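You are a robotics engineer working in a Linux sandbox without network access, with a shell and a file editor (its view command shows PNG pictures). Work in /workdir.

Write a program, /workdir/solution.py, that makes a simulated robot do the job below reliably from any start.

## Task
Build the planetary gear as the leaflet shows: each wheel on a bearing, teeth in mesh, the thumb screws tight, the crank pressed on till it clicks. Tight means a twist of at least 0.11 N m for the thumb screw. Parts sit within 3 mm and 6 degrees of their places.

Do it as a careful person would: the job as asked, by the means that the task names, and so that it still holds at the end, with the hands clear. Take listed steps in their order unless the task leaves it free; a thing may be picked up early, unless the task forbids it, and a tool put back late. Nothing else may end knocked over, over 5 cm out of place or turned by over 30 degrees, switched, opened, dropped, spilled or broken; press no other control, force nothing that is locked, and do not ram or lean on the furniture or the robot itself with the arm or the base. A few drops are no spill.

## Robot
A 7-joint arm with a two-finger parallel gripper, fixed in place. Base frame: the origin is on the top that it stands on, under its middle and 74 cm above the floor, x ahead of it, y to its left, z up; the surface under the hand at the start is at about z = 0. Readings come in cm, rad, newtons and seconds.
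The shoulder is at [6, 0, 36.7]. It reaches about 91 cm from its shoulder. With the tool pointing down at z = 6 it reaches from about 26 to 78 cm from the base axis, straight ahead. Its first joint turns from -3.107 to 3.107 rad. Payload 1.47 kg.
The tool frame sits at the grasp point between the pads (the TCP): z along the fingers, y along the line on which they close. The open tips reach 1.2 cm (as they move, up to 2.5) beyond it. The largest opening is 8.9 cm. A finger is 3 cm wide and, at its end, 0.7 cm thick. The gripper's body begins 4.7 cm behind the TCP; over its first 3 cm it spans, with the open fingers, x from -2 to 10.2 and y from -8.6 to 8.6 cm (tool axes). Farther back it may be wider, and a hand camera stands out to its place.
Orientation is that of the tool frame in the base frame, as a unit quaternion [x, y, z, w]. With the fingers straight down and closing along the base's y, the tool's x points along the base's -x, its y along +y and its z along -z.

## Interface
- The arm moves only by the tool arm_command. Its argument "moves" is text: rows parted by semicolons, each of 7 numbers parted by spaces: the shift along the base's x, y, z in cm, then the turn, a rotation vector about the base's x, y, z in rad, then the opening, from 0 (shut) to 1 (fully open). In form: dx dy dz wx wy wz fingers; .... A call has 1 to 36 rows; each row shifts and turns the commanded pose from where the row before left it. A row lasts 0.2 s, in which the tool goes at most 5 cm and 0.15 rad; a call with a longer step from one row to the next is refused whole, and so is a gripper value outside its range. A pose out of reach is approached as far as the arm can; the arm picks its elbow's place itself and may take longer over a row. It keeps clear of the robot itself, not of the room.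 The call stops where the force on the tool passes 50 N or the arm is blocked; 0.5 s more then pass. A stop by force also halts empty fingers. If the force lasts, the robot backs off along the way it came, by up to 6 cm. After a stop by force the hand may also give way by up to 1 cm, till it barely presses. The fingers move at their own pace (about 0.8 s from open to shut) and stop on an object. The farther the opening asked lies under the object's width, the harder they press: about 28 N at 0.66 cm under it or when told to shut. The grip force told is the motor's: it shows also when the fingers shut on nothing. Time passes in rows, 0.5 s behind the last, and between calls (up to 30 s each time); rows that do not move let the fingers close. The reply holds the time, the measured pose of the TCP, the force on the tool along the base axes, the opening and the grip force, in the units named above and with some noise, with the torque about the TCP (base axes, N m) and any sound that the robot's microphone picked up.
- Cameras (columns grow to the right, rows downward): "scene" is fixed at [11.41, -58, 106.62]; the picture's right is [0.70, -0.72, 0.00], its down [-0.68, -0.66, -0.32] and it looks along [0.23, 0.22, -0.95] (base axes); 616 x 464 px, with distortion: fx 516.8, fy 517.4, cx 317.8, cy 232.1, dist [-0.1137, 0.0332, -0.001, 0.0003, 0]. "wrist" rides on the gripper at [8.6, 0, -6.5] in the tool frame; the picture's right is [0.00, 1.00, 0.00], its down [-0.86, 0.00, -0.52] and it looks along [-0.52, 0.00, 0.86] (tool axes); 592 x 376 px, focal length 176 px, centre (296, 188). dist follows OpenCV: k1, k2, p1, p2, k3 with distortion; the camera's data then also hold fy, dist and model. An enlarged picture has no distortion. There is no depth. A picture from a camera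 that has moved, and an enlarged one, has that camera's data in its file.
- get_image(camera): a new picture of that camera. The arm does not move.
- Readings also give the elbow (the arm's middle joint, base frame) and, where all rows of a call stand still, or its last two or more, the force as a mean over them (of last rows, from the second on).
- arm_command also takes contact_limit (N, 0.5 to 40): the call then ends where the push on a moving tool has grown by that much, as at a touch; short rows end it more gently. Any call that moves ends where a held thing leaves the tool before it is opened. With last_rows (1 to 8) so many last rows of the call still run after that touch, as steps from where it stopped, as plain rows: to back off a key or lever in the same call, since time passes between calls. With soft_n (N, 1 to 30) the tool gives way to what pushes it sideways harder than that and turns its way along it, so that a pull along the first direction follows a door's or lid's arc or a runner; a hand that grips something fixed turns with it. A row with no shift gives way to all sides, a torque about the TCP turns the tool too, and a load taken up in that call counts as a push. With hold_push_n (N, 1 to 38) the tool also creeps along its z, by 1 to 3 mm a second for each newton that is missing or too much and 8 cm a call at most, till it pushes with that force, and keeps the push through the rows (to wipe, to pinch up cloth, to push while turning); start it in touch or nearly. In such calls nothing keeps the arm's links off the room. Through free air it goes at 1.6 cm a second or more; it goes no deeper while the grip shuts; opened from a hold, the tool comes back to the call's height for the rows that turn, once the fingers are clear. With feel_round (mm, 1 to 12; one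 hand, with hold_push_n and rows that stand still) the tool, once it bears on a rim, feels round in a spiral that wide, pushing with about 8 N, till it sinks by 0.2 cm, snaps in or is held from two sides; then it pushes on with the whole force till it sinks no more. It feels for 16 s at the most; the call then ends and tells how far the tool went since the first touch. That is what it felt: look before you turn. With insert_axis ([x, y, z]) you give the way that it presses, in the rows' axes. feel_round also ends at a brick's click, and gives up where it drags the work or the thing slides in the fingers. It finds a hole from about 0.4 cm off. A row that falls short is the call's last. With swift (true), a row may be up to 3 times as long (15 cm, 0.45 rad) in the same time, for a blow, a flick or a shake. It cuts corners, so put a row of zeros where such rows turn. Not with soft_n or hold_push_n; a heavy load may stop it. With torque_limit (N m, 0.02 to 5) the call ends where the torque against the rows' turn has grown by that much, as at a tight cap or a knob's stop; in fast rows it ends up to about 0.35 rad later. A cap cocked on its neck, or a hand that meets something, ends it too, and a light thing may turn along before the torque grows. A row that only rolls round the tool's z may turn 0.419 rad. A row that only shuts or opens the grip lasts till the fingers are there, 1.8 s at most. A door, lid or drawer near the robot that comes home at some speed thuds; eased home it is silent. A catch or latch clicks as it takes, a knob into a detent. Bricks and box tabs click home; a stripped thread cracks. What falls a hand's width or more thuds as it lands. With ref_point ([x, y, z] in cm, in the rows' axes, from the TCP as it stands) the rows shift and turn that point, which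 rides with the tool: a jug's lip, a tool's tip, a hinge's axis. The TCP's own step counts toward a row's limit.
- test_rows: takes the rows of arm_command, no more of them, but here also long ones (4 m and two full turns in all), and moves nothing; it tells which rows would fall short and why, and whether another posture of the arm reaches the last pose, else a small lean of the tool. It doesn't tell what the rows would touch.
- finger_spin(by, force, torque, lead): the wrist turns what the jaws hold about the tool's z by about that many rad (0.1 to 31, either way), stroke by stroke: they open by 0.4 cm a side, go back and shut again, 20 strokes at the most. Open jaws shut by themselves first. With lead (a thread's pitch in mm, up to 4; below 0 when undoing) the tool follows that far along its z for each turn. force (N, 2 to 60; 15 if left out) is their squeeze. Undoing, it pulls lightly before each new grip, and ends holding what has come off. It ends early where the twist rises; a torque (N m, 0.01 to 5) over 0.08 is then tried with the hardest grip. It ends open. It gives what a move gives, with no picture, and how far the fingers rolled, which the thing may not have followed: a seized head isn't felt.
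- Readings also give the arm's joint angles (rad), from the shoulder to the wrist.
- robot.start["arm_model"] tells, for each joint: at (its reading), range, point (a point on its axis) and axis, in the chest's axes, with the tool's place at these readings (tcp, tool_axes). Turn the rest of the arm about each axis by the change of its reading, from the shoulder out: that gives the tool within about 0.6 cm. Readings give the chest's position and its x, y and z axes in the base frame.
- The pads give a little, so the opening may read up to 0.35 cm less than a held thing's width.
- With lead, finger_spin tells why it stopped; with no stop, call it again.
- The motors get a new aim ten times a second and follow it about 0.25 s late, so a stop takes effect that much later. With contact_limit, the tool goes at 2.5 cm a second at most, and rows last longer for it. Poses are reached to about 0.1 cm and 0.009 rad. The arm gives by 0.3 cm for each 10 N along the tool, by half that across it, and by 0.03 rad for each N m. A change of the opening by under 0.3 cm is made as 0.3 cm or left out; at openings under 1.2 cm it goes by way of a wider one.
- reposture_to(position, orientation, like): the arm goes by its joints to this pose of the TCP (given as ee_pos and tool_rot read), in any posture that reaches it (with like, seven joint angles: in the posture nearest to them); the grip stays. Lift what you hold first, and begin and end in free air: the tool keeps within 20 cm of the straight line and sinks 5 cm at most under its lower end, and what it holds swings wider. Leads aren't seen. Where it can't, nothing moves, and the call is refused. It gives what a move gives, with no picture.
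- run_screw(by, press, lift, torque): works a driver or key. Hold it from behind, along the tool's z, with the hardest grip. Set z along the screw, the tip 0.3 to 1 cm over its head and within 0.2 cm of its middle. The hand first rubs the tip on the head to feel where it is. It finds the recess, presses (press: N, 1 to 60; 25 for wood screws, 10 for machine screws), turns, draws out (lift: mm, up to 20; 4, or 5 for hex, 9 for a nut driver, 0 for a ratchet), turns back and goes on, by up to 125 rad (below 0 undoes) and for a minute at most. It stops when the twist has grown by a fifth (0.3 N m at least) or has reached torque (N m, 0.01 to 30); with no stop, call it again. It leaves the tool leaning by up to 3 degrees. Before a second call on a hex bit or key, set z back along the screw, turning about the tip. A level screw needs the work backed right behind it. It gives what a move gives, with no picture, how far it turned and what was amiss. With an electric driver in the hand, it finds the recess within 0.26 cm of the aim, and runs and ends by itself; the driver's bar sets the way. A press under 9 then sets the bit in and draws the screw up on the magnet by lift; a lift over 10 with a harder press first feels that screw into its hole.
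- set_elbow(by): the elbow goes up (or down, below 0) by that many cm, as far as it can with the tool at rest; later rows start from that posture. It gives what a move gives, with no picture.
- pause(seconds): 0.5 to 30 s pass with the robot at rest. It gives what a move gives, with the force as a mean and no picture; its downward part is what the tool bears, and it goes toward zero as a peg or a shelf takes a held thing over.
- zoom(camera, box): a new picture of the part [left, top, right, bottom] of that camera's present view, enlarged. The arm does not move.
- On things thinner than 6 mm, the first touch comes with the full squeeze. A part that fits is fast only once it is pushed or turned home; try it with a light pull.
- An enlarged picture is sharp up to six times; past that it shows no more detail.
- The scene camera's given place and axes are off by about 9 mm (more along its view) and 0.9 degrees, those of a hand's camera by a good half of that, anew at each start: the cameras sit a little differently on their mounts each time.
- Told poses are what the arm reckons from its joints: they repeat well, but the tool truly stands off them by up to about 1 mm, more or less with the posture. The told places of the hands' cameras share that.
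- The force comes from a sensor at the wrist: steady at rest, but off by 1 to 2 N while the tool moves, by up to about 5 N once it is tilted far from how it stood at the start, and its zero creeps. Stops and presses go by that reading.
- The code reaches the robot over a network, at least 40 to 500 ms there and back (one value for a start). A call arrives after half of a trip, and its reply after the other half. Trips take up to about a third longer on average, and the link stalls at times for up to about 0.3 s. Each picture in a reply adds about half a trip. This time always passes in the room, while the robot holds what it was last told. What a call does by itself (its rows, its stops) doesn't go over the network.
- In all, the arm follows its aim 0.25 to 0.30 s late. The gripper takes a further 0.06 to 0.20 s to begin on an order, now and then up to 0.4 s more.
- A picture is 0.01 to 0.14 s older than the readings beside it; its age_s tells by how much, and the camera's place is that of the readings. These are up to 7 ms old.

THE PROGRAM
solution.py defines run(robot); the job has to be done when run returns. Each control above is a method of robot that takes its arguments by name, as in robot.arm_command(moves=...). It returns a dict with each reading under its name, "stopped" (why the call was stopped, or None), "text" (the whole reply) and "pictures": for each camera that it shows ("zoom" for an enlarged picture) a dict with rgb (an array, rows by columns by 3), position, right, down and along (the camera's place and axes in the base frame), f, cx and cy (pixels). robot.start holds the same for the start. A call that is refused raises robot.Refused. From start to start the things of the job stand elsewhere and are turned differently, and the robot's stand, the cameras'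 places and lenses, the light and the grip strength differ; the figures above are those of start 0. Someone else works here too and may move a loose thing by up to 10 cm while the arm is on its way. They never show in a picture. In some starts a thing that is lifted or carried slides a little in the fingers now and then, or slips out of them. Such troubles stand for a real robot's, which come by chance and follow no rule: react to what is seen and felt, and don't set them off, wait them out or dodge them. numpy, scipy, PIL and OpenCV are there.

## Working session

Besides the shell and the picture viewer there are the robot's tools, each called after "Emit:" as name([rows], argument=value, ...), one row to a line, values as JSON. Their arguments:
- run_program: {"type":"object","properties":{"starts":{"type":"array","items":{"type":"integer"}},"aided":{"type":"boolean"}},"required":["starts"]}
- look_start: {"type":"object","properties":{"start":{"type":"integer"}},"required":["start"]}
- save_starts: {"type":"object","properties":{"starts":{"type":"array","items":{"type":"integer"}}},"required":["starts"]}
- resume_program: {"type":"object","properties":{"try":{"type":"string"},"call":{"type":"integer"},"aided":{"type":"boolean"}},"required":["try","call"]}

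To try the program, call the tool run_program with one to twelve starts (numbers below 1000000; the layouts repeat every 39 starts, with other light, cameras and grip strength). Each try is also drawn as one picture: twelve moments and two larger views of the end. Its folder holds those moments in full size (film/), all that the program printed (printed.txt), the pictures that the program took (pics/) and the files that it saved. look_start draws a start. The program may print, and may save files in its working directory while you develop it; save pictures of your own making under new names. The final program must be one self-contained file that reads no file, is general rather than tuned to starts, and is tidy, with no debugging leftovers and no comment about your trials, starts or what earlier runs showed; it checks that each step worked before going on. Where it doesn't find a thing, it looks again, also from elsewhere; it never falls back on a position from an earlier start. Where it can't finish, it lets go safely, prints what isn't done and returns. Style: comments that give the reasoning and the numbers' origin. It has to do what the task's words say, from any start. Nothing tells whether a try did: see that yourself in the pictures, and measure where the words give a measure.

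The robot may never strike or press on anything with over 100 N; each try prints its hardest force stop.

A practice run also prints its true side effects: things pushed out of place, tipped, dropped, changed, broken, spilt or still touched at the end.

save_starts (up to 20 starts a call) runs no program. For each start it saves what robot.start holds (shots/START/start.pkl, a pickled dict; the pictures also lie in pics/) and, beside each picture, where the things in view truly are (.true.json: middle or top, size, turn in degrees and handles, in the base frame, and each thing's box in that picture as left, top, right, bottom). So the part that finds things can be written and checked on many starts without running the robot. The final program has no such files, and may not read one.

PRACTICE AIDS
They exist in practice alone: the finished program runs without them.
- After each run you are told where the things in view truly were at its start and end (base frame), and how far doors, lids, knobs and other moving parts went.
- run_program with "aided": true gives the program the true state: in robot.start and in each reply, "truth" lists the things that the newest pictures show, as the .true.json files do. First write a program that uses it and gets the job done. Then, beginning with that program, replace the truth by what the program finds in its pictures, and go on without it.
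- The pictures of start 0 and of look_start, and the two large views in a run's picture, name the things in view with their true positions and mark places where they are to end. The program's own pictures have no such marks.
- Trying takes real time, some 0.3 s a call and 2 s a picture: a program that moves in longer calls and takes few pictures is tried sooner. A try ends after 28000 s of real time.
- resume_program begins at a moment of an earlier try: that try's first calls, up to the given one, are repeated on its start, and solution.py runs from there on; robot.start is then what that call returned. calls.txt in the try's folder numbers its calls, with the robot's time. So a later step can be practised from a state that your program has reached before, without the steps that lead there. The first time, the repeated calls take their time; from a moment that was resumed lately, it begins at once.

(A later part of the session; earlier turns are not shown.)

```bash
cd /workdir && cat src/40_view.py src/50_map.py src/55_grasps.py
```

```text
# ---------------------------------------------------------------- pictures

class View:
    """A picture with its camera. Pixel coordinates count from the picture's corner."""

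    def __init__(self, picture, mount=np.zeros(6), gains=np.ones(3)):
        self.picture, self.gains = picture, gains
        self.told = shift(picture["position"])
        self.told[:3, :3] = np.stack([picture[k] for k in ("right", "down", "along")], 1)
        self.size = np.array(picture["rgb"].shape[1::-1], float)
        self.focal = np.array([picture["f"], picture.get("fy", picture["f"])])
        self.centre = np.array([picture["cx"], picture["cy"]])
        self.correct(mount)

    def correct(self, mount):
        self.camera = self.told @ twist(mount)
        self.eye = self.camera[:3, 3]

    def project(self, points):
        p = (np.asarray(points, float) - self.eye) @ self.camera[:3, :3]
        xy = p[..., :2] / np.maximum(p[..., 2:], 1e-3)
        if "dist" in self.picture:
            k1, k2 = self.picture["dist"][:2]
            r2 = np.minimum((xy ** 2).sum(-1, keepdims=True), 1.0)
            xy = xy * (1 + k1 * r2 + k2 * r2 ** 2)
        return self.centre + self.focal * xy

    def ray(self, pixel):
        return unit(self.camera[:3, :3] @ np.r_[(pixel - self.centre) / self.focal, 1])

    def holds(self, pixels, margin=2):
        return ((pixels > margin) & (pixels < self.size - margin)).all(-1)

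    def scale(self, point):
        """Pixels to the cm at a point."""
        return self.focal[0] / ((point - self.eye) @ self.camera[:3, 2])

    def rgb(self):
        balanced = (self.picture["rgb"] * self.gains).astype(np.float32)
        return cv2.GaussianBlur(balanced, (0, 0), 0.6)

    def light(self):
        return log_light(self.rgb)

    def pale(self):
        """Like light, with all strong colours dark."""
        return log_light(self.rgb.min(-1, keepdims=True))

    def from_above(self, image, frame, box, z, cell):
        """The image laid on the plane z of a frame (rows along y), and where it is known."""
        pixels = self.project(apply(frame, plane_grid(box, z, cell)))
        return sample(image, pixels), self.holds(pixels)


def plane_grid(box, z, cell):
    x, y = np.meshgrid(np.arange(box[0], box[1], cell), np.arange(box[2], box[3], cell))
    return np.stack([x, y, np.full(x.shape, z)], -1)


def sample(image, pixels):
    at = np.clip(pixels - 0.5, -1e4, 1e4).astype(np.float32)
    return cv2.remap(image, at[..., 0], at[..., 1], cv2.INTER_LINEAR, borderMode=cv2.BORDER_REPLICATE)


def log_light(rgb):
    """Brightness on a scale on which contrasts do not depend on the exposure."""
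    return np.log(rgb.mean(-1) + 12).astype(np.float32)


def colourfulness(rgb, kind):
    """Saturation where the hue is that of the part, falling to zero for other hues."""
    r, g, b = np.moveaxis(rgb, -1, 0)
    u, v = r - (g + b) / 2, (g - b) * 0.866
    hue, spread = HUES[kind]
    off = abs(wrap(np.arctan2(v, u) - rad(hue))) / rad(spread)
    return (np.hypot(u, v) / (rgb.max(-1) + 10) * np.clip(3 - 2 * off, 0, 1)).astype(np.float32)


def find_edges(image, pixels, normals, reach, sign):
    """Along each normal, the place and height of the strongest step within `reach` pixels.

    sign is 1 where the image rises along the normal, -1 where it falls, 0 for either."""
    along = np.arange(-reach - 1.5, reach + 1.6, 0.5)
    profile = sample(image, pixels[:, None] + along[None, :, None] * normals[:, None])
    steps, along = profile[:, 4:] - profile[:, :-4], along[2:-2]
    sign = np.broadcast_to(sign, len(pixels))[:, None]
    steps = np.where(sign == 0, abs(steps), steps * sign)
    best = np.argmax(steps[:, 1:-1] * np.exp(-0.5 * (along[1:-1] / reach) ** 2), 1) + 1
    before, peak, after = (steps[np.arange(len(best)), best + k] for k in (-1, 0, 1))
    between = np.clip(0.5 * (before - after) / np.minimum(before - 2 * peak + after, -1e-6), -1, 1)
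    return pixels + (along[best] + 0.5 * between)[:, None] * normals, peak


def rim(view, T, radius, z, sign, centre=(0, 0), count=48):
    """A circle in the frame T: its points, their outward normals in the picture, and the sign."""
    points = polar(radius, angles(count), z) + (*centre[:2], 0)
    pixels = view.project(apply(T, points))
    tangents = np.roll(pixels, -1, 0) - np.roll(pixels, 1, 0)
    normals = tangents[:, ::-1] * [1, -1] / norm(tangents, axis=1, keepdims=True)
    normals *= np.sign((normals * (pixels - pixels.mean(0))).sum())
    return points, normals, np.full(count, sign)


def joined(curves):
    return [np.concatenate(column) for column in zip(*curves)]


def silhouette(view, T, pieces, zoom=1.0):
    mask = np.zeros((view.size[::-1] * zoom).astype(int), np.uint8)
    for piece in pieces:
        hull = cv2.convexHull(((view.project(apply(T, piece)) * zoom - 0.5) * 16).astype(np.int32))
        cv2.fillConvexPoly(mask, hull, 1, shift=4)
    return mask


def outline(view, T, pieces, sign, whole=None, spacing=4):
    """Like rim, for the outline of a union of convex pieces, which may be part of a whole."""
    points, normals = [], []
    for piece in pieces:
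        pixels = view.project(apply(T, piece))
        order = cv2.convexHull(pixels.astype(np.float32), returnPoints=False).ravel()
        a, b = order, np.roll(order, -1)
        sides = pixels[b] - pixels[a]
        lengths = np.maximum(norm(sides, axis=1), 1e-6)
        ends = np.cumsum(lengths)
        at = np.arange(spacing / 2, min(ends[-1], 4000), spacing)
        side = np.searchsorted(ends, at)
        share = (1 - (ends[side] - at) / lengths[side])[:, None]
        points.append(piece[a[side]] * (1 - share) + piece[b[side]] * share)
        normals.append((sides[:, ::-1] * [1, -1] / lengths[:, None])[side])
    points, normals = np.vstack(points), np.vstack(normals)
    beyond = view.project(apply(T, points)) + 2.5 * normals
    bare = sample(silhouette(view, T, whole or pieces), beyond[None])[0] == 0
    return points[bare], normals[bare], np.full(bare.sum(), sign)


def fit_edges(cues, place, x, spread, reaches):
    """Moves a model till its curves lie on the edges in the pictures.

    place(x) gives the model's pose. A cue is a view, an image of it, curves(view, pose) and the
    least step in that image that counts as an edge. x is held to its first value with the
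    standard deviations `spread`. Returns x and the share of the curves' points that ended
    on an edge; `reaches` are the distances in pixels within which each round looks for one."""
    x0, misses = np.array(x, float), np.ones(1)
    for reach in reaches:
        T, found, total = place(x), [], 0
        for view, image, curves, least_step in cues:
            points, normals, signs = curves(view, T)
            pixels = view.project(apply(T, points))
            seen = view.holds(pixels)
            if not seen.any():
                continue
            edges, steps = find_edges(image, pixels[seen], normals[seen], reach, signs[seen])
            clear = steps > least_step
            found.append((view, points[seen][clear], edges[clear], normals[seen][clear]))
            total += seen.sum()
        if sum(len(f[1]) for f in found) < 12:
            return x, 0.0

        def distances(x):
            T = place(x)
            return np.concatenate([((v.project(apply(T, p)) - e) * n).sum(1) for v, p, e, n in found])

        def residuals(x):
            # Cauchy weights; neighbouring points err alike, so the prior counts threefold.
            d, soft = distances(x), max(0.7, reach / 3)
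            return np.r_[np.sign(d) * soft * np.sqrt(np.log1p((d / soft) ** 2)), 3 * (x - x0) / spread]

        x = least_squares(residuals, x, x_scale=spread, max_nfev=8).x
        misses = abs(distances(x))
    place(x)
    return x, (misses < 0.75 * reaches[-1]).sum() / total


# ---------------------------------------------------------------- what stands in the way

POST = cylinder(5, 0, 90, (-10, 15))
COLUMN = cylinder(7.5, 0, 45, (6, 0))
LEAFLET_SLOPE, LEAFLET_TOP = 1.25, 25.0        # they lean back by about 45 degrees


class Heights:
    """The top of whatever stands on each square millimetre of the table.

    The hand comes from above, so a pose that is clear of this map can be reached and left
    straight up."""

    BOX, CELL = (-85, 60, -50, 60), 0.1
    AROUND = np.vstack([polar(1, angles(8)), np.zeros((1, 3))])

    def __init__(self, kit, leaflet_foot):
        """leaflet_foot(x) is the y in the kit frame at which the leaflets meet the table."""
        self.kit, self.to_kit = kit, inv(kit)
        self.costs = {}   # of tool poses already weighed against this map
        x, y = (np.arange(a, b, self.CELL) for a, b in (self.BOX[:2], self.BOX[2:]))
        ramp = (y[:, None] - leaflet_foot(x)[None, :]) * LEAFLET_SLOPE
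        self.grid = np.clip(ramp, 0, LEAFLET_TOP).astype(np.float32)
        self.add(np.eye(4), [box_points(*STAND, 50), POST, COLUMN])
        self.add(kit, [block(MAT, 0, MAT_TOP), block(RACK, 0, 1.15)]
                 + [cylinder(RACK_BOSS, 0, RACK_TOP, at) for at in RACK_SOCKETS]
                 + [cylinder(0.35, 0, 2.1, at) for at in BEARING_PEGS + SPACER_PEGS])

    def cells(self, points):
        return (apply(self.to_kit, points)[..., :2] - self.BOX[::2]) / self.CELL

    def add(self, T, pieces):
        for piece in pieces:
            points = apply(T, piece)
            hull = cv2.convexHull(np.round(self.cells(points)).astype(np.int32))
            x0, y0 = np.maximum(hull.min((0, 1)), 0)
            x1, y1 = hull.max((0, 1)) + 1
            window = self.grid[y0:max(y1, 0), x0:max(x1, 0)]
            if window.size:
                layer = np.zeros_like(window)
                cv2.fillConvexPoly(layer, hull - (x0, y0), float((points[:, 2] - self.kit[2, 3]).max()))
                np.maximum(window, layer, out=window)

    def clear(self, point, radius):
        cv2.circle(self.grid, tuple(int(round(v)) for v in self.cells(point)), int(radius / self.CELL), 0, -1)

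    def copy(self):
        other = object.__new__(Heights)
        other.__dict__.update(self.__dict__, grid=self.grid.copy(), costs={})
        return other

    def gap(self, points, margin):
        """How far the points are above everything within `margin` sideways of them."""
        cells = np.round(self.cells(points[:, None] + margin * self.AROUND)).astype(int)
        x, y = (np.clip(cells[..., i], 0, self.grid.shape[1 - i] - 1) for i in (0, 1))
        return (points[:, 2] - self.kit[2, 3] - self.grid[y, x].max(1)).min()

    def room(self, T, openings):
        """The widest of a few sideways margins that the fingers have at T; 0 if they have none."""
        fingers, body = (apply(T, np.vstack(p)) for p in zip(*(hand_points(round(o, 1)) for o in openings)))
        for margin in (1.0, 0.5, 0.25, 0.12):
            if self.gap(fingers, margin) > -0.02 and self.gap(body, 0.6 + margin) > 0.6 + margin:
                return margin
        return 0.0

    def lets_pass(self, T, points):
        return self.gap(apply(T, points), 1.2) > 1.2

    def free_spots(self, radius):
        """Places on the mat with nothing but bare mat within the radius, and how much more."""
        bare = cv2.distanceTransform((abs(self.grid - MAT_TOP) < 0.01).astype(np.uint8), cv2.DIST_L2, 5) * self.CELL
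        spots = apply(self.kit, plane_grid(MAT, MAT_TOP, 2.0).reshape(-1, 3))
        x, y = np.round(self.cells(spots)).astype(int).T
        return spots[bare[y, x] > radius], bare[y, x][bare[y, x] > radius] - radius


# ---------------------------------------------------------------- grasps

# pose: of the tool, in the part's frame; up: the way in, likewise; fitting: the part can be put
# in its place with this grasp.
Grasp = collections.namedtuple("Grasp", "pose width up cost fitting")

# For a standing part: where the finger tips go, the heading of the closing axis, the width and
# a cost. Wheels are taken between two teeth, so that each pad bears on two and squares them;
# the ring by its wall, with the inner pad on the teeth 15 degrees to either side.
STANDING = {
    "bearing": [((0, 0, 0.1), a, 2.2, 0) for a in angles(24)],
    "planet": [((0, 0, z), a + PI / 12, 4.06, 2 * z - 0.3) for a in angles(12) for z in (0.15, 0.55)],
    "sun": [((0, 0, 3.0), a, 2.0, 0) for a in angles(24)],
    "ring": [(polar(5.74, a, z), a + flip, 1.62, z - 0.45) for a in angles(18) + PI / 36
             for flip in (0, PI) for z in (0.45, 0.85)],
    "spacer": [((0, 0, z), a, 1.3, 2 * z - 1.9) for a in angles(24) for z in (0.95, 1.35)],
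    "carrier": [(polar(r, a, 0.1), a + side, 2.0, 2 * (r - 3.3)) for a in angles(3)
                for side in (PI / 2, -PI / 2) for r in (3.3, 3.9)],
    "screw": [((0, 0, 1.7), a, 1.9, 0) for a in angles(24)],
    "crank": [((0, 0, 0.12), side, 2.55, 0) for side in (PI / 2, -PI / 2)],
}
# For a lying part: points on the axis of its round stretch, and its width there.
ON_ITS_SIDE = {
    "bearing": ([(0, 0, 0.35)], 2.2),
    "planet": ([(0, 0, 0.7), (0, 0, 1.4)], 4.06),
    "sun": ([(0, 0, 3.4), (0, 0, 4.4)], 2.0),
    "spacer": ([(0, 0, z) for z in (1.1, 1.5, 0.7, 1.85, 0.35)], 1.3),
    "screw": ([(0, 0, z) for z in (2.0, 2.35, 1.65)], 1.9),
    "crank": ([(4.95, 0, z) for z in (3.0, 3.5)], 1.52),
}
# Where that will not do, it is moved first, taken by its ends: points between them, and the width.
BY_ITS_ENDS = {
    "bearing": ([(0, 0, 0.35)], 0.7),
    "planet": ([(0, 0, 0.7)], 1.4),
    "spacer": ([(0, 0, 1.1)], 2.21),
    "screw": ([(0, 0, 1.26)], 2.52),
    "crank": ([(x, 0, 0.635) for x in (2.4, 1.2, 0)], 1.27),
}


def pinch(low, up, closing, width, lean, slide=0.0):
    """The tool leaning about its closing axis, with the lowest of its pads at `low`."""
    along = apply(turn(lean * closing), -up)
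    R = np.eye(4)
    R[:3, :3] = np.stack([np.cross(closing, along), closing, along], 1)
    corner = PAD_HALF - PAD_CORNER
    x = -np.sign(R[:3, 0] @ up) * corner * min(1, abs(lean) / 0.35) + slide
    rise = PAD_CORNER + (corner - abs(x)) * abs(np.sin(lean))
    return shift(low + rise * up) @ R @ shift(-x, 0, PAD_CORNER - tip_reach(width))


@functools.lru_cache(maxsize=None)
def faces_of(kind):
    return [ConvexHull(piece).equations for piece in SOLIDS[kind]]


def fouls(kind, grasp):
    """Whether the hand, a little open, would be in the part itself at the grasp or just above it."""
    points = apply(grasp.pose, np.vstack(hand_points(round(grasp.width + 0.6, 1))))
    points = points[norm(points, axis=1) < 8]
    points = np.vstack([points, points + 0.7 * grasp.up])
    return any(((points @ faces[:, :3].T + faces[:, 3]).max(1, initial=-1) < 0).any() for faces in faces_of(kind))


def grasps_of(thing):
    """The ways to take a part as it lies, the plainest first."""
    up = thing.pose[2, :3]
    if abs(up[2]) > 0.7:
        return standing_grasps(thing.kind, np.sign(up[2]))
    return lying_grasps(thing.kind, round(heading(up), 3), abs(up[2]) < 0.2) if thing.kind in ON_ITS_SIDE else []


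def usable(kind, grasps):
    return sorted((grasp for grasp in grasps if not fouls(kind, grasp)), key=lambda grasp: grasp.cost)


@functools.lru_cache(maxsize=None)
def standing_grasps(kind, way_up):
    up, top, found = way_up * Z, np.vstack(SHAPES[kind])[:, 2].max(), []
    for low, angle, width, cost in STANDING[kind]:
        low = np.array(low) if way_up > 0 else np.r_[low[:2], top - 0.12]
        for lean, slide in [(0, 0), (0, 0.8), (0, -0.8)] + [(s * a, 0) for a in (0.2, 0.35, 0.55, 0.8) for s in (1, -1)]:
            found.append(Grasp(pinch(low, up, polar(1, angle), width, lean, slide), width, up,
                               cost + 3 * abs(lean) + abs(slide), lean == 0 and way_up > 0 and kind != "screw"))
    return usable(kind, found)


@functools.lru_cache(maxsize=None)
def lying_grasps(kind, roll_angle, lies_level):
    up, (points, width), found = polar(1, roll_angle), ON_ITS_SIDE[kind], []
    for (order, point), side, lean, spare in itertools.product(
            enumerate(points), (1, -1), rad([0, 15, -15, 30, -30, 45, -45, 52, -52, 60, -60]), (0.14, 0.35)):
        pose = pinch(np.array(point) - min(width / 2 - spare, 1.0) * up, up, side * np.cross(Z, up), width, lean)
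        # A screw cannot stand, so it goes straight to its pin: taken aslant over its head, with the
        # camera seeing it from the side.
        fitting = kind == "screw" and pose[2, 2] < -0.7 and pose[:3, 0] @ up > 0 and point[2] > 1.9
        found.append(Grasp(pose, width, up, 0.2 * order + abs(abs(lean) - 0.85 * fitting) + 0.5 * fitting + 4 * spare, fitting))
    # At the end of the arm's reach, the hand has to lean round the part's axis too.
    for side, roll in itertools.product((1, -1), (0.25, -0.25)):
        aslant = polar(1, roll_angle + roll)
        found.append(Grasp(pinch(points[0] - 0.3 * aslant, aslant, side * np.cross(Z, aslant), width, 0),
                           width, aslant, 3.2, False))
    ends, length = BY_ITS_ENDS.get(kind, ([], 0))
    for point, side, lean, depth in itertools.product(ends, (1, -1), (0, 0.3, -0.3, 0.55, -0.55), (0.45, 0.1)):
        if lies_level:
            found.append(Grasp(pinch(point - depth * up, up, side * Z, length, lean), length, up,
                               3.4 + abs(lean) - 2 * depth, False))
    return usable(kind, found)


def resting(kind, up, spot, yaw):
    """The pose of a part that lies on a spot with its own direction `up` upwards."""
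    R = turn(yaw * Z) @ (DOWN if up[2] < -0.99 else turn(swing(up, Z)))
    points = Thing(kind, R).points
    middle = (points.min(0) + points.max(0)) / 2
    return shift(spot - np.r_[middle[:2], points[:, 2].min()]) @ R
```

```bash
cd /workdir && cat dev/hooks.py dev/a1.py dev/e10.py dev/fake.py dev/cp.py dev/off.py dev/lg.sh dev/ins.sh
```

```text
# ---- development only
import pickle, time, sys, os, traceback
from PIL import Image
np.set_printoptions(suppress=True,precision=2,linewidth=200)
USUAL={'stopped','text','t','ee_pos','tool_rot','contact_force','mean force','wrist_torque','opening','gripper_force','joint angles','elbow',"joints allow a turn about the tool's z of",'chest position','chest axes','pictures','truth'}
CAP=[1e9]
class Timeout(Exception): pass
class Spy:
    def __init__(s,robot): s._r=robot; s.start=robot.start; s.Refused=robot.Refused; s.n=0; s.truth=robot.start.get('truth'); s.log=open('log.txt','w'); s.t=0
    def __getattr__(s,k):
        f=getattr(s._r,k)
        def g(**a):
            if s.t>CAP[0]: CAP[0]=1e9; raise Timeout()
            s.n+=1; r=f(**a)
            if r.get('truth'): s.truth=r['truth']
            if 'ee_pos' in r:
                s.t=r['t']; m=a.get('moves',''); extra={i:j for i,j in r.items() if i not in USUAL and not i.startswith('stopped')}
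                tail=r['text'].split(']]')[-1].strip().replace('\n',' | ').replace('the force on the tool changed by as much as was asked','touch').split('; the commanded')[0]
                s.log.write(f"{s.n} {k[:7]} {m.count(';')+1} {dict((i,j) for i,j in a.items() if i not in('moves','like','position','orientation')) or ''} t{r['t']} {r['ee_pos']} F{r['contact_force']} T{r['wrist_torque']} o{r['opening']} g{r['gripper_force']} q{np.round(r['joint angles'],1).tolist()} {tail} {extra or ''}\n".replace(', ',' '))
            else: s.log.write(f"{s.n} {k}\n")
            s.log.flush(); return r
        return g
SPY=None; W=None; LAST=[None]
def six(T): return np.r_[T[:3,3],rotvec(T)]
def say(*a):
    SPY.log.write('# '+' '.join(str(np.round(x,2)) if isinstance(x,(float,np.ndarray)) else str(x) for x in a)+'\n'); SPY.log.flush()
def draw(name,view,pts):
    im=cv2.resize(view.picture['rgb'],None,fx=2,fy=2,interpolation=cv2.INTER_CUBIC)
    for u in np.clip(view.project(pts),-9,5e3)*2-.5: cv2.circle(im,(int(round(u[0])),int(round(u[1]))),1,(255,0,255),-1)
    Image.fromarray(im).save(name+'.jpg',quality=88)
def curve(kind,view,pose): return apply(pose,(seal_curves(view,pose) if kind=='bearing' else outline(view,pose,SHAPES[kind],0,spacing=8))[0])
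def note(what,*a):
    if SPY is None: return
    n=SPY.n
    if what=='examine':
        say(what,n,a[0],float(a[1]),'merit',float(a[3].merit),(inv(W.kit)@(a[3].pose if a[2] is None else a[2]))[:3,3],*(() if a[2] is None else ('tilt',np.degrees(slant(a[2])))))
        if all(a[4]): dump(f'ex{n}',dict(kind=a[0],thing=tdump(a[3]),views=[vdump(v) for v in a[4]],pose=a[2],kit=W.kit))
        if a[2] is not None: draw(f'ex{n}',a[4][0],curve(a[0],a[4][0],a[2]))
    elif what=='fit':
        kind,g,pose,old,pivot,view=a; say('fit',n,kind,float(g),six(inv(pivot)@pose@inv(old)@pivot))
        dump(f'fit{n}',dict(kind=kind,pose=pose,old=old,pivot=pivot,view=vdump(view),tool=W.arm.pose,opening=W.arm.opening,kit=W.kit)); draw(f'fit{n}',view,curve(kind,view,pose))
    elif what=='locate':
        say(what,n,a[0][:3],round(a[0][3],3),float(a[1])); view=a[2]; T=level(W.base,a[0])
        dump(f'loc{n}',dict(view=vdump(view),kit=W.base,x=a[0],tool=W.arm.pose,opening=W.arm.opening,held=tdump(W.held),built=[tdump(t) for t in W.built[1:]]))
        draw(f'loc{n}',view,apply(T,np.vstack([c[2](view,T)[0] for c in a[3]])))
    elif what=='head':
        say(what,n,float(a[0]),(inv(W.base)@a[1])[:3,3]-(inv(W.base)@a[2])[:3,3]*[1,1,0]); dump(f'head{n}',dict(view=vdump(a[3]),pose=a[1],old=a[2],tool=W.arm.pose,opening=W.arm.opening)); draw(f'head{n}',a[3],apply(a[1],head_curves(a[3],a[1])[0]))
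    elif what=='teeth': say(what,n,a[0],a[1]); dump(f'teeth{n}',dict(view=vdump(a[2]),base=W.base)); Image.fromarray(a[2].picture['rgb']).save(f'teeth{n}.png')
    elif what=='picked': say(what,a[0],a[1],six(a[2]@inv(a[3])))
    elif what=='plan': say(what,a[0],a[1],a[2] and ('cost',round(float(a[2].grasp.cost),2),'open',round(a[2].opening,2),'z.up',round(float(a[2].grasp.pose[:3,2]@a[2].grasp.up),2),'cam',round(float(a[2].grasp.pose[:3,0]@a[2].grasp.up),2)))
    elif what=='survey': say(what,len(a[0]),[(t.kind[:3],*np.round(apply(inv(W.kit),t.middle)[:2]).astype(int).tolist(),round(float(t.merit),1)) for t in a[1] if t.merit>.25])
    elif what=='built': say('BUILT',a[0].kind,'t',SPY.t,'base',(inv(W.kit)@W.base)[:3,3],round(heading((inv(W.kit)@W.base)[:3,0]),3))
    else: say(what,*a)
def dump(name,obj): pickle.dump(obj,open(name+'.pkl','wb'))
def vdump(v): return dict(picture=v.picture,mount=np.r_[(inv(v.told)@v.camera)[:3,3],rotvec(inv(v.told)@v.camera)],gains=v.gains)
def tdump(t): return None if t is None else dict(t.__dict__)
def tload(d):
    if d is None: return None
    t=object.__new__(Thing); t.__dict__.update(d); return t
def save(w,name):
    a=w.arm; say('CHECKPOINT',name,'call',SPY.n)
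    dump('cp_'+name,dict(n=SPY.n,start={k:v for k,v in SPY.start.items()},arm=dict(reply=a.reply,asked=a.asked,bias=a.bias,mount=a.mount,gains=a.gains),kit=w.kit,base=w.base,things=[tdump(t) for t in w.things],built=[tdump(t) for t in w.built],held=tdump(w.held),
       grasp=w.grasp and tuple(w.grasp),rest=dict(scene=w.scene,refuted=w.refuted)))
def begin(robot,cls,path=None):
    global SPY,W
    SPY=Spy(robot)
    if path is None:
        W=cls(SPY); return W
    d=pickle.load(open(path,'rb')); SPY.start=d['start']; SPY.n=d['n']; W=w=cls(SPY); w.arm.__dict__.update(d['arm']); w.set_kit(d['kit'])
    w.things=[tload(t) for t in d['things']]; w.built=[tload(t) for t in d['built']] or w.built; w.base=d.get('base',w.kit); w.held=tload(d['held']); w.__dict__.update(d['rest']); w.maps=Survey(w.kit)
    w.grasp=d.get('grasp') and Grasp(*d['grasp'])
    w.arm.rest(); return w
def shot(w,name,centre,r):
    v=w.arm.look(np.array(centre)+np.vstack([polar(r,angles(8)),[r*Z*.5,-r*Z*.5]])); Image.fromarray(v.picture['rgb']).save(name+'.png'); dump(name,vdump(v)); return v
def which():
    return int(os.getcwd().rsplit('start',1)[1]) if 'start' in os.getcwd() else -1
class Dev(Builder):
    def planets_heading(s):
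        return Builder.planets_heading(s) if any(p.kind=='planet' for p in s.built) else 0.
    def do(s,step):
        i=[x is step for x in STEPS].index(True); save(s,str(i)); Builder.do(s,step)
        if i in(3,7,8,12,15,16): shot(s,f'after{i}',apply(s.base,(0,0,5)),7)
        print(i,round(SPY.t),end='; ')
def run(robot):
    w=begin(robot,Dev); n=which(); print('start',n); CAP[0]=CAPS
    try:
        w.find_kit(); w.survey(TILES)
        for i in SUBSETS.get(n,range(17)): w.do(STEPS[i])
        print('DONE')
        if n not in SUBSETS:
            v=w.picture_of(apply(w.base,polar(7.5,angles(12),4.0)),22); Image.fromarray(v.picture['rgb']).save('final.png')
    except Exception as e:
        print('END',repr(e),traceback.format_exc()[-700:] if not isinstance(e,(Trouble,Timeout)) else '')
    CAP[0]=1e9; w.withdraw()
CAPS=2300
SUBSETS={}
def run(robot):
    w=begin(robot,Builder,'/workdir/runs/017_start17/cp_14.pkl'); arm=w.arm
    w.base=pickle.load(open('/workdir/runs/017_start17/cp_13.pkl','rb'))['base']
    arm.asked=2.5
    screw=w.built[-1]; screw.pose[2,3]=PIN_TOP-LEAD_IN
    heights,head=w.heights(screw),w.base@screw.pose
    outward=heading((head-w.base)[:3,3])
    def tool(roll): return shift(apply(head,(0,0,SCREW_TOP-1.1+tip_reach(1.9))))@turn((outward+roll)*Z)@DOWN
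    cs=[[w.strain(tool(a+s),(2.6,),heights) for s in(.7,0,-.7)] for a in(0,PI)]; say(cs)
    roll=min((0,PI),key=lambda a:sum(w.strain(tool(a+s),(2.6,),heights) for s in(.7,-.7)))+.7
    arm.grip(2.6); w.travel(shift(0,0,4)@tool(roll)); w.locate(); head=w.find_head(screw)
    arm.settle(shift(0,0,1.5)@tool(roll)); say('touched',arm.probe(tool(roll),4))
    turned=0
    def stroke(a,stride,**k):
        nonlocal turned
        b=arm.pose; st=arm.roll(a,stride,**k); r=-rotvec(arm.pose@inv(b))[2]; turned+=r; say('turned',turned,st); return st,r
    while turned<33:
        arm.grip(0); stroke(1.4,.36,torque_limit=.16); arm.grip(2.45); arm.roll(-1.4,.36)
    stop=False
    while not stop and turned<42:
        arm.grip(0); stop,r=stroke(1.4,.05,torque_limit=.16); arm.rest()
        arm.grip(2.45); arm.roll(-r,.36)
    w.find_head(screw)
    arm.roll(.3,.36); arm.rest(); arm.grip(0); arm.rest()
    for i in range(14): stroke(.05,.051); 
    arm.grip(2.45); arm.lift(4); w.locate(); w.find_head(screw)
"""Dry run: kinematic fake robot, perfect perception, collision check against the true heights."""
import sys; sys.path.insert(0,'/workdir/dev')
from off import *
import sol, traceback
FITS=pickle.load(open('/workdir/dev/fits.pkl','rb'))
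class Fake:
    class Refused(Exception): pass
    def __init__(s,n):
        s.start=Dummy(n).start; s.kin=Kinematics(s.start); s.T=told_pose(s.start); s.q=np.array(s.start['joint angles']); s.o=8.87; s.t=0; s.calls=0
        s.floor=-99; s.width=0; s.aim=None; s.hit=set(); s.ctx=''; s.pics=0; s.check=None
    def reply(s,stopped=None,F=0,text=''):
        s.calls+=1; s.t+=0.8
        q=s.kin.inverse(s.T)
        if q is not None: s.q=q
        return {'t':s.t,'ee_pos':s.T[:3,3].tolist(),'tool_rot':Rotation.from_matrix(s.T[:3,:3]).as_quat().tolist(),'contact_force':[0,0,F],'wrist_torque':[0,0,0],'opening':s.o,'joint angles':s.q.tolist(),'stopped':stopped,'text':text}
    def arm_command(s,moves,contact_limit=None,**k):
        rows=np.array([[float(v) for v in r.split()] for r in moves.split(';')]); assert len(rows)<=36 and np.isfinite(rows).all()
        pen=getattr(s,'pen',0)
        for r in rows:
            assert norm(r[:3])<=5 and (norm(r[3:6])<=0.15 or (not r[:3].any() and norm(r[3:6])<=.419)),r
            s.t+=max(0.2,norm(r[:3])/2.5) if contact_limit else 0.2
            o=max(r[6]*8.88,s.width); s.t+=abs(o-s.o)*0.1; s.o=o
            s.T=shift(r[:3]-pen*Z)@about(s.T[:3,3],r[3:6])@s.T
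            pen=max(0,s.floor-s.T[2,3]); s.T[2,3]+=pen
            if s.check: s.check()
            if pen and contact_limit: s.pen=0; return s.reply('touch')
        s.pen=pen
        return dict(s.reply(F=pen/0.04),heard='snap' if pen>.5 and 'crank' in s.ctx else '')
    def finger_spin(s,**k): s.t+=160; s.o=2.7; s.width=0; s.spun=1; return s.reply(stopped='torque asked')
    def reposture_to(s,position,orientation,like):
        s.T=told_pose(dict(ee_pos=position,tool_rot=orientation)); s.t+=3; return s.reply()
    def zoom(s,camera,box):
        p=dict(s.start['pictures']['wrist']); C=s.T@CAMERA; k=592/(box[2]-box[0]); s.t+=.5; s.pics+=1
        p.update(right=C[:3,0],down=C[:3,1],along=C[:3,2],position=C[:3,3],f=p['f']*k,cx=(p['cx']-box[0])*k,cy=(p['cy']-box[1])*k); p.pop('fy',0)
        return {'pictures':{'zoom':p}}
def dry(n,steps=None,verbose=False):
    D=data(n); kit=D['kit']; R=Fake(n)
    truth=[Thing(k,T) for k,v in FITS.items() for s,T,_ in v if s==n and k!='bearing']
    truth+=[Thing('bearing',kit@shift(*at,1.4)) for at in BEARING_PEGS]
    for t in D['truth']:
        if t['name']=='planet gear' and min(norm((np.array(t['centre'])-x.middle)[:2]) for x in truth if x.kind=='planet')>1:
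            truth.append(Thing('planet',shift(np.array(t['centre'])-.7*Z)@turn(rad(t['yaw'])*Z)))
    sol.measure=lambda kind,views,near,kit:(lambda t:(t.pose.copy(),.9) if t and norm((t.middle-near)[:2])<3 else (None,0))(min([t for t in truth if t.kind==kind],key=lambda t:norm(t.middle-near),default=None))
    def note(what,*a):
        if what=='plan': (verbose or not a[2] or a[1]!='direct') and print('   plan',a[0],a[1],a[2] and (round(a[2].grasp.cost,2),round(a[2].opening,1),round(float(a[2].grasp.pose[:3,0]@a[2].grasp.up),2)))
        elif what in('TROUBLE',) or (what=='goal' and a[0]>1): print('  ',what,*a)
    sol.note=note; sol.refine=lambda cues,T,*a:(T,.9)
    class B(Builder):
        def survey(s,tiles,aside=np.zeros(3)):
            def add(*a): pass
            s.maps.add=add; Builder.survey(s,tiles,aside)
        def part_fitter(s,thing,margin=.4):
            f=Builder.part_fitter(s,thing,margin)
            return lambda start,pivot,spread:(start,.9)
        def heights(s,without=None): return Builder.heights(s,without)
        def locate(s): b=s.base; sol.search_level=lambda *a:np.zeros(4); Builder.locate(s); s.base=b
        def planets_heading(s): Builder.planets_heading(s); return 0.
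        def pick(s,thing,pick):
            t=min(truth,key=lambda t:norm(t.middle-thing.middle)); R.skip=t; s.hmap=None; assert norm(t.middle-thing.middle)<.5
            g=s.arm.grip
            def grip(w):
                if w==0: R.width=pick.grasp.width
                g(w)
            s.arm.grip=grip
            try: Builder.pick(s,thing,pick)
            finally: s.arm.grip=g
            truth.remove(t)
        def let_go(s):
            t=Builder.let_go(s); R.width=0; R.floor=-99
            if norm((t.middle-s.base[:3,3])[:2])>7: truth.append(Thing(t.kind,t.pose@about((0,0,1.105),PI*X) if t.kind=='spacer' and t.pose[2,2]<-.7 else t.pose)); R.skip=truth[-1]
            s.hmap=None; return t
        def move_part(s,thing,seats=()):
            if verbose: at=inv(kit)@thing.pose; print('   move',thing.kind,at[:3,3],'axis',at[:3,2],'reach',round(norm((thing.middle-s.arm.kin.shoulder)[:2])),'rel heading',round(wrap(heading(thing.pose[:3,2])-heading(s.arm.kin.shoulder-thing.middle)),2))
            return Builder.move_part(s,thing,seats)
        def recover(s): raise Hopeless('stop')
        def set_down(s,goal): R.floor=(goal@inv(s.held.pose))[2,3]; Builder.set_down(s,goal)
        def work_in(s,seat,step): R.floor=(s.base@seat@inv(s.held.pose))[2,3]+max(step.bites-.15,0); return Builder.work_in(s,seat,step)
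        def tap_in(s,mouth): R.spun=0; R.floor=(mouth@inv(s.held.pose))[2,3]-LEAD_IN; print('   tap lean',round(np.degrees(np.arccos(-R.T[2,2]))),'outward',round(np.degrees(wrap(heading(-R.T[:3,2])-heading((mouth-s.base)[:3,3])))),R.q); return Builder.tap_in(s,mouth)
        def find_head(s,screw): return s.base@shift(*screw.pose[:2,3],PIN_TOP-LEAD_IN-THREAD*R.spun)
        def press(s,part,spot,opening,start,limit=44):
            R.floor=apply(s.base@part.pose,spot)[2]+tip_reach(opening); r=Builder.press(s,part,spot,opening,start,limit); R.floor=-99; return r
    w=B(R); w.set_kit(kit); w.maps=Survey(kit); w.hmap=None; R.skip=None
    for b,d in D['survey']: w.maps.add(b,vload(d),kit,[])
    def check():
        if w.hmap is None:
            w.hmap=w.fixed.copy()
            for t in truth:
                if t is not R.skip: w.hmap.add(t.pose,t.solid)
            for t in w.built[:-1 if 'screw' in R.ctx and w.built[-1].kind=='screw' and len(w.built)>int(R.ctx[5:])+1 else None]: w.hmap.add(w.base@t.pose,t.solid)
        g=w.hmap.gap(apply(R.T,np.vstack(hand_points(round(R.o,1)))),0.0)
        if g<-0.08 and R.ctx not in R.hit: R.hit.add(R.ctx); print('   COLLISION',R.ctx,round(g,2),apply(inv(kit),R.T[:3,3]),R.o,[f.name for f in traceback.extract_stack() if 'sol.py' in f.filename][-6:])
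    R.check=check
    w.survey(TILES); times=[round(R.t)]
    for i,step in enumerate(STEPS):
        if steps and step.kind not in steps: w.built.append(Thing(step.kind,shift(step.place)@turn(PIN_ANGLES[0]*Z*(step.kind=='carrier')))); continue
        R.ctx=f'{step.kind}{i}'; t0=R.t; c0=time.time(); w.hmap=None
        try: w.do(step)
        except Trouble as e: print('   FAILED',R.ctx,e); break
        times.append((step.kind[:2],round(R.t-t0),round(time.time()-c0)))
    w.withdraw(); print(n,'t',round(R.t),'calls',R.calls,'pics',R.pics,' '.join(str(t).replace(' ','').replace("'",'') for t in times),flush=True)
if __name__=='__main__':
    for n in [int(a) for a in sys.argv[1].split(',')]: dry(n,sys.argv[2].split(',') if len(sys.argv)>2 else None,len(sys.argv)>3)
import sys; sys.path.insert(0,'/workdir/dev')
from off import *
def tload(d):
    if d is None: return None
    t=object.__new__(Thing); t.__dict__.update(d); return t
def load(path,cls=Builder):
    d=pickle.load(open(path,'rb'))
    class R: start=d['start']
    w=cls(R); w.arm.__dict__.update(d['arm']); w.set_kit(d['kit']); w.things=[tload(t) for t in d['things']]; w.built=[tload(t) for t in d['built']]; w.base=d['base']; w.held=tload(d['held'])
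    return w
import sys, json, pickle, glob, time
sys.path.insert(0,'/workdir')
from sol import *
from PIL import Image
from mont import mont
np.set_printoptions(suppress=True,precision=3,linewidth=170)
def loadpic(path):
    d=json.load(open(path+'.json')); d['rgb']=np.array(Image.open(path+'.png').convert('RGB')); return d
def vload(d): return View(d['picture'],d['mount'],d['gains'])
def overlay(view,pts,s=2,col=(255,0,255),im=None):
    if im is None: im=cv2.resize(view.picture['rgb'],None,fx=s,fy=s,interpolation=cv2.INTER_CUBIC)
    for u in view.project(pts)*s-0.5: cv2.circle(im,(int(round(u[0])),int(round(u[1]))),1,col,-1)
    return im
def truth0(s): return json.load(open(f'/workdir/shots/{s}/pics/000_scene.true.json'))['things']
def kit0(s):
    b=[t for t in truth0(s) if t['name']=='skate bearing']; yaw=rad(b[0]['yaw'])
    c=np.mean([t['centre'] for t in b],0); c[2]=0
    return shift(c)@turn(yaw*Z)@shift(19.25,15,0)
class Dummy:
    def __init__(s,n): s.start=pickle.load(open(f'/workdir/shots/{n}/start.pkl','rb'))
STARTS=[0,2,3,4,6,8,10,12,16,17]
def data(s): return pickle.load(open(f'/workdir/runs/006_start{s}/data.pkl','rb'))
KIND={'skate bearing':'bearing','planet gear':'planet','sun gear':'sun','ring gear':'ring','brass spacer':'spacer','carrier bridge':'carrier','thumb screw':'screw','crank':'crank','hand crank':'crank'}
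#!/bin/bash
# lg.sh run_start from to  : notes between two call numbers;  add "all" for the calls too
awk -v a=$2 -v b=$3 -v all=$4 '/^[0-9]/{n=$1; if(all&&n>=a&&n<=b)print; next} n>=a&&n<=b&&!/EXTRA \{.stopped/' /workdir/runs/$1/log.txt | sed "s/{'stopped in row.*//; s/  */ /g; s/\[ /[/g; s/ \]/]/g; s/-0\. /0 /g; s/0\. /0 /g; s/arm_com //; s/'contact_limit': /lim/" | cut -c1-${W:-150}
#!/bin/bash
# ins.sh run kind
for d in /workdir/runs/$1_start*; do s=${d##*start}; sed 's/  */ /g; s/\[ /[/g; s/ \]/]/g' $d/log.txt | awk -v S=$s -v K=$2 '/^# fit/{f0=f; f=$5" "$6" "$7" "$8; next} /^# locate/{l=$4" "$5" "$6" sh"$8; next} /^# lowered/{if(!s){o=sprintf("%s fit %s (%s) loc %s |", S, f, f0, l)}; s=1; o=o sprintf(" L%s", $3); next} /^# stir/{o=o sprintf(" s%s %s %s", $4,$5,$6); next} /^# worked/{if($3==K)printf "%s W%s\n", o, $4; s=0; next}'; done
```

```bash
cd /workdir && sed -n 1,30p src/70_handle.py; cat src/45_findkit.py; ls runs | tail -30; df -h /workdir | tail -1
```

```text
# ---------------------------------------------------------------- taking and setting down

ROOM_COST = {1.0: 0, 0.5: 0.3, 0.25: 1.2, 0.12: 3.0}
RELEASE = 0.6     # the fingers open by this much to let go
Pick = collections.namedtuple("Pick", "grasp opening")


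class Handler(Workplace):
    """Plans grasps, picks parts up, checks how they sit in the hand and sets them down."""

    grasp = None    # by which the held part was taken
    scene = None    # where a part was last handled, and so where to look if it is lost

    def strain(self, T, openings, heights):
        """A cost for having the tool at T: little room, a joint near its end, a straight wrist."""
        key = (tuple(np.round(T, 3).ravel()), openings)
        if key not in heights.costs:
            room = heights.room(T, openings)
            q = self.posture(T, heights) if room else None
            # A wrist bent backwards or far aside hangs low, and the arm twists on its way there.
            if (q is None or abs(q[6]) > 2.9 or q[5] < -0.1 or abs(q[4]) > 1.7
                    or self.arm.kin.inverse(shift(0, 0, 7) @ T) is None):
                heights.costs[key] = np.inf
            else:
                near_ends = np.maximum([abs(q[6]) - 2.3, 0.8 - q[3], 0.6 - q[5]], 0)
                heights.costs[key] = ROOM_COST[room] + 0.1 * abs(q[6]) + 0.2 * abs(q[4]) + near_ends @ (1, 2, 1.5)
        return heights.costs[key]

    def best_goal(self, in_hand, width, goals, heights, enough=0.0):
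        """The cheapest of the goals for a part held so, with its cost."""
# ---------------------------------------------------------------- finding the kit

def rough_kit_frames(view):
    """Likely poses of the kit, best first: a dark mat with a lighter plate and a white track."""
    cell, world, window = 0.5, (-110, 110, -110, 110), (-36, 36, -36, 36)
    layers = []
    for image, z, blur in ((view.light, MAT_TOP, 8), (view.pale, TRACK_TOP, 2)):
        light, known = view.from_above(image, np.eye(4), world, z, cell)
        layers.append(np.clip(light - cv2.GaussianBlur(light, (0, 0), blur), -0.15, 0.15) * known)
    radius = norm(plane_grid((-8, 8.1, -8, 8.1), 0, cell), axis=-1)
    track = (abs(radius - np.mean(TRACK_RADII)) < 0.35).astype(np.float32)
    beside = (abs(abs(radius - np.mean(TRACK_RADII)) - 0.9) < 0.3).astype(np.float32)
    round_score = cv2.filter2D(layers[1], -1, track / track.sum() - beside / beside.sum())
    round_score[abs(norm(plane_grid(world, 0, cell), axis=-1) - 48) > 22] = -1   # out of the arm's reach
    grid, frames = plane_grid(window, 0, cell), []
    for yaw in angles(120):
        at = apply(turn(-yaw * Z), grid)
        dark = inside(MAT, at) & ~inside(MAT, at, -2.0)
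        bright = inside(MAT, at, 2.0) & ~inside(MAT, at)
        marks = inside(RACK, at) | inside(LABEL, at)
        kernel = bright / bright.sum() - dark / dark.sum() + 0.4 * marks / marks.sum()
        score = cv2.filter2D(layers[0], -1, kernel.astype(np.float32)) + round_score
        row, column = np.unravel_index(score.argmax(), score.shape)
        frames.append((score[row, column], world[0] + column * cell, world[2] + row * cell, yaw))
    best = []
    for score, x, y, yaw in sorted(frames, reverse=True):
        if all(np.hypot(x - b[1], y - b[2]) > 5 or abs(wrap(yaw - b[3])) > 0.3 for b in best):
            best.append((score, x, y, yaw))
    return [(score, shift(x, y, 0) @ turn(yaw * Z)) for score, x, y, yaw in best[:3]]


def track_curves(view, T):
    return joined([rim(view, T, radius, TRACK_TOP, sign, count=72)
                   for radius, sign in zip(TRACK_RADII, (1, -1))])


def pin_curves(view, T):
    return joined([rim(view, T, PIN_HOLE, PIN_TOP, 1, pin, 36) for pin in PINS])


def head_curves(view, T):
    return rim(view, T, SCREW_RIM, SCREW_TOP, 0, count=96)


def grey_cues(views, *curve_sets):
    return [(view, view.light, curves, 0.03) for view in views for curves in curve_sets]


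def level(frame, x):
    """The frame moved by x, y, z and a turn about the vertical."""
    return frame @ shift(x[:3]) @ turn(x[3] * Z)


def search_level(cues, frame, reach):
    """The shift and turn of the frame, as for level, that lays most of the curves on edges."""
    offsets, best = plane_grid((-reach, reach, -reach, reach), 0, 0.08).reshape(-1, 3), []
    for yaw in np.arange(-0.2, 0.21, 0.04):
        T, scores = frame @ turn(yaw * Z), np.zeros(len(offsets))
        for view, image, curves, least_step in cues:
            points, normals, signs = (column[::2] for column in curves(view, T))
            if len(points):
                pixels = view.project(apply(T, points) + (offsets @ frame[:3, :3].T)[:, None])
                steps = sample(image, pixels + 3 * normals) - sample(image, pixels - 3 * normals)
                scores += (np.clip(steps * signs / (4 * least_step), -1, 1) * view.holds(pixels)).sum(1)
        best.append((scores.max(), np.r_[offsets[scores.argmax()], yaw]))
    return max(best, key=first)[1]


def fit_camera(views, kit):
    """The camera's seat, the kit's pose and the share of edges that agree with them."""
    spread = np.r_[0.5, 0.5, 0.8, 0.015, 0.015, 0.015, 1, 1, 0.1, 0.1]

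    def place(x):
        for view in views:
            view.correct(x[:6])
        return level(kit, x[6:])

    def brightness_of_holes(yaw):
        holes = apply(place(x) @ turn(yaw * Z), (PINS[:, None] + polar(0.15, angles(8), PIN_TOP)))
        return sum(sample(view.light, view.project(holes)).mean() for view in views)

    x, _ = fit_edges(grey_cues(views, track_curves), place, np.zeros(10), spread, (24, 16, 10, 6, 3))
    kit = kit @ shift(x[6:9]) @ turn(min(np.arange(-0.2, 0.2, 0.01), key=brightness_of_holes) * Z)
    x[6:] = 0
    x, share = fit_edges(grey_cues(views, track_curves, pin_curves), place, x, spread, (4, 3, 2, 2))
    return x[:6], place(x), share


013_start0
013_start16
013_start17
013_start39
013_start42
013_start43
013_start45
013_start51
013_start55
013_start56
013_start6
016_start16
016_start42
016_start43
016_start45
016_start51
016_start56
017_start0
017_start10
017_start13
017_start15
017_start17
017_start19
017_start2
017_start3
017_start4
017_start45
017_start51
017_start8
018_start17
/dev/vda        252G  6.0G   76G   8% /
```

```bash
cd /workdir && grep -n "finger_" runs/017_start17/log.txt | cut -c1-700 | head -5; grep -n "# tap" runs/017_start17/log.txt | head -40
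```

```text
1088:736 finger_ 1 {'by': 31 'torque': 0.16 'lead': 0.8} t1049.5 [35.04 -32.8 10.01] F[0.0 0.6 0.4] T[-0.07 0.02 0.0] o2.79 g0.1 q[0.1 0.6 -0.9 2.3 0.8 0.6 2.9] fingers rolled: 20.595 | strokes: 7 {'fingers rolled': 20.595 'strokes': 7}
1092:738 finger_ 1 {'by': 31 'torque': 0.16 'lead': 0.8} t1100.9 [35.28 -33.3 10.78] F[-0.5 0.4 1.8] T[-0.16 0.08 -0.01] o8.89 g0.2 q[-0.4 0.4 -0.4 2.3 0.3 0.5 0.1] stopped: touch {'fingers rolled': 3.142 'strokes': 2}
1119:759 finger_ 1 {'by': 31 'torque': 0.16 'lead': 0.8} t1174.3 [34.44 -33.47 10.03] F[0.2 0.7 0.1] T[-0.06 0.05 0.0] o2.84 g0.0 q[0.1 0.6 -0.9 2.3 0.8 0.6 1.8] fingers rolled: 13.439 | strokes: 6 | stopped: the twist at the wrist rose to the torque asked for {'fingers rolled': 13.439 'strokes': 6}
1207:821 finger_ 1 {'by': 31 'torque': 0.16 'lead': 0.8} t1333.7 [28.55 -35.4 10.01] F[0.2 0.7 -0.1] T[-0.1 0.05 0.01] o2.79 g0.1 q[0.0 0.6 -1.0 2.4 0.9 0.6 2.8] fingers rolled: 20.246 | strokes: 7 {'fingers rolled': 20.246 'strokes': 7}
1211:823 finger_ 1 {'by': 31 'torque': 0.16 'lead': 0.8} t1410.0 [28.55 -35.34 9.75] F[0.3 0.6 -0.1] T[-0.07 0.06 0.01] o2.79 g0.0 q[-0.3 0.4 -0.6 2.4 0.6 0.5 1.0] fingers rolled: 17.523 | strokes: 8 | stopped: the twist at the wrist rose to the torque asked for {'fingers rolled': 17.523 'strokes': 8}
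1074:# tap [0. 0.] [-0.07  0.04 -0.28] 0.59 [ 0.1  0.  -0.3]
1157:# tap [0. 0.] [-0.06 -0.02  0.36] -0.04 [-0.1  0.1  0. ]
1160:# tap [-0.1  0. ] [ 0.01 -0.08  0.31] -0.03 [-0.3  0.  -0.3]
1163:# tap [0.1 0. ] [0.08 0.07 0.37] -0.06 [-0.3  0.3  0. ]
1166:# tap [-0.05  0.09] [-0.12  0.    0.3 ] 0.0 [-0.1  0.1 -0.2]
1169:# tap [-0.05 -0.09] [ 0.03 -0.13  0.36] -0.04 [-0.1  0.1 -0.3]
1172:# tap [0.05 0.09] [-0.05  0.07  0.32] -0.01 [-0.1  0.2 -0.3]
1175:# tap [ 0.05 -0.09] [0.12 0.04 0.35] -0.03 [ 0.   0.  -0.5]
1178:# tap [-0.2  0. ] [-0.09 -0.19  0.41] -0.11 [-0.2  0.1 -0.3]
1181:# tap [0.2 0. ] [ 0.04  0.17 -0.05] 0.42 [-0.6  0.4 -0.2]
1184:# tap [-0.15  0.09] [-0.13 -0.1   0.35] -0.02 [-0.1  0.  -0.3]
1187:# tap [-0.15 -0.09] [-0.02 -0.21  0.39] -0.11 [-0.3  0.1 -0.5]
1190:# tap [0.15 0.09] [-0.01  0.2  -0.25] 0.58 [-1.6 -0.9  0.3]
1246:# tap [0. 0.] [ 0.03 -0.03 -0.37] 0.66 [ 0.3 -0.1  0.1]
```

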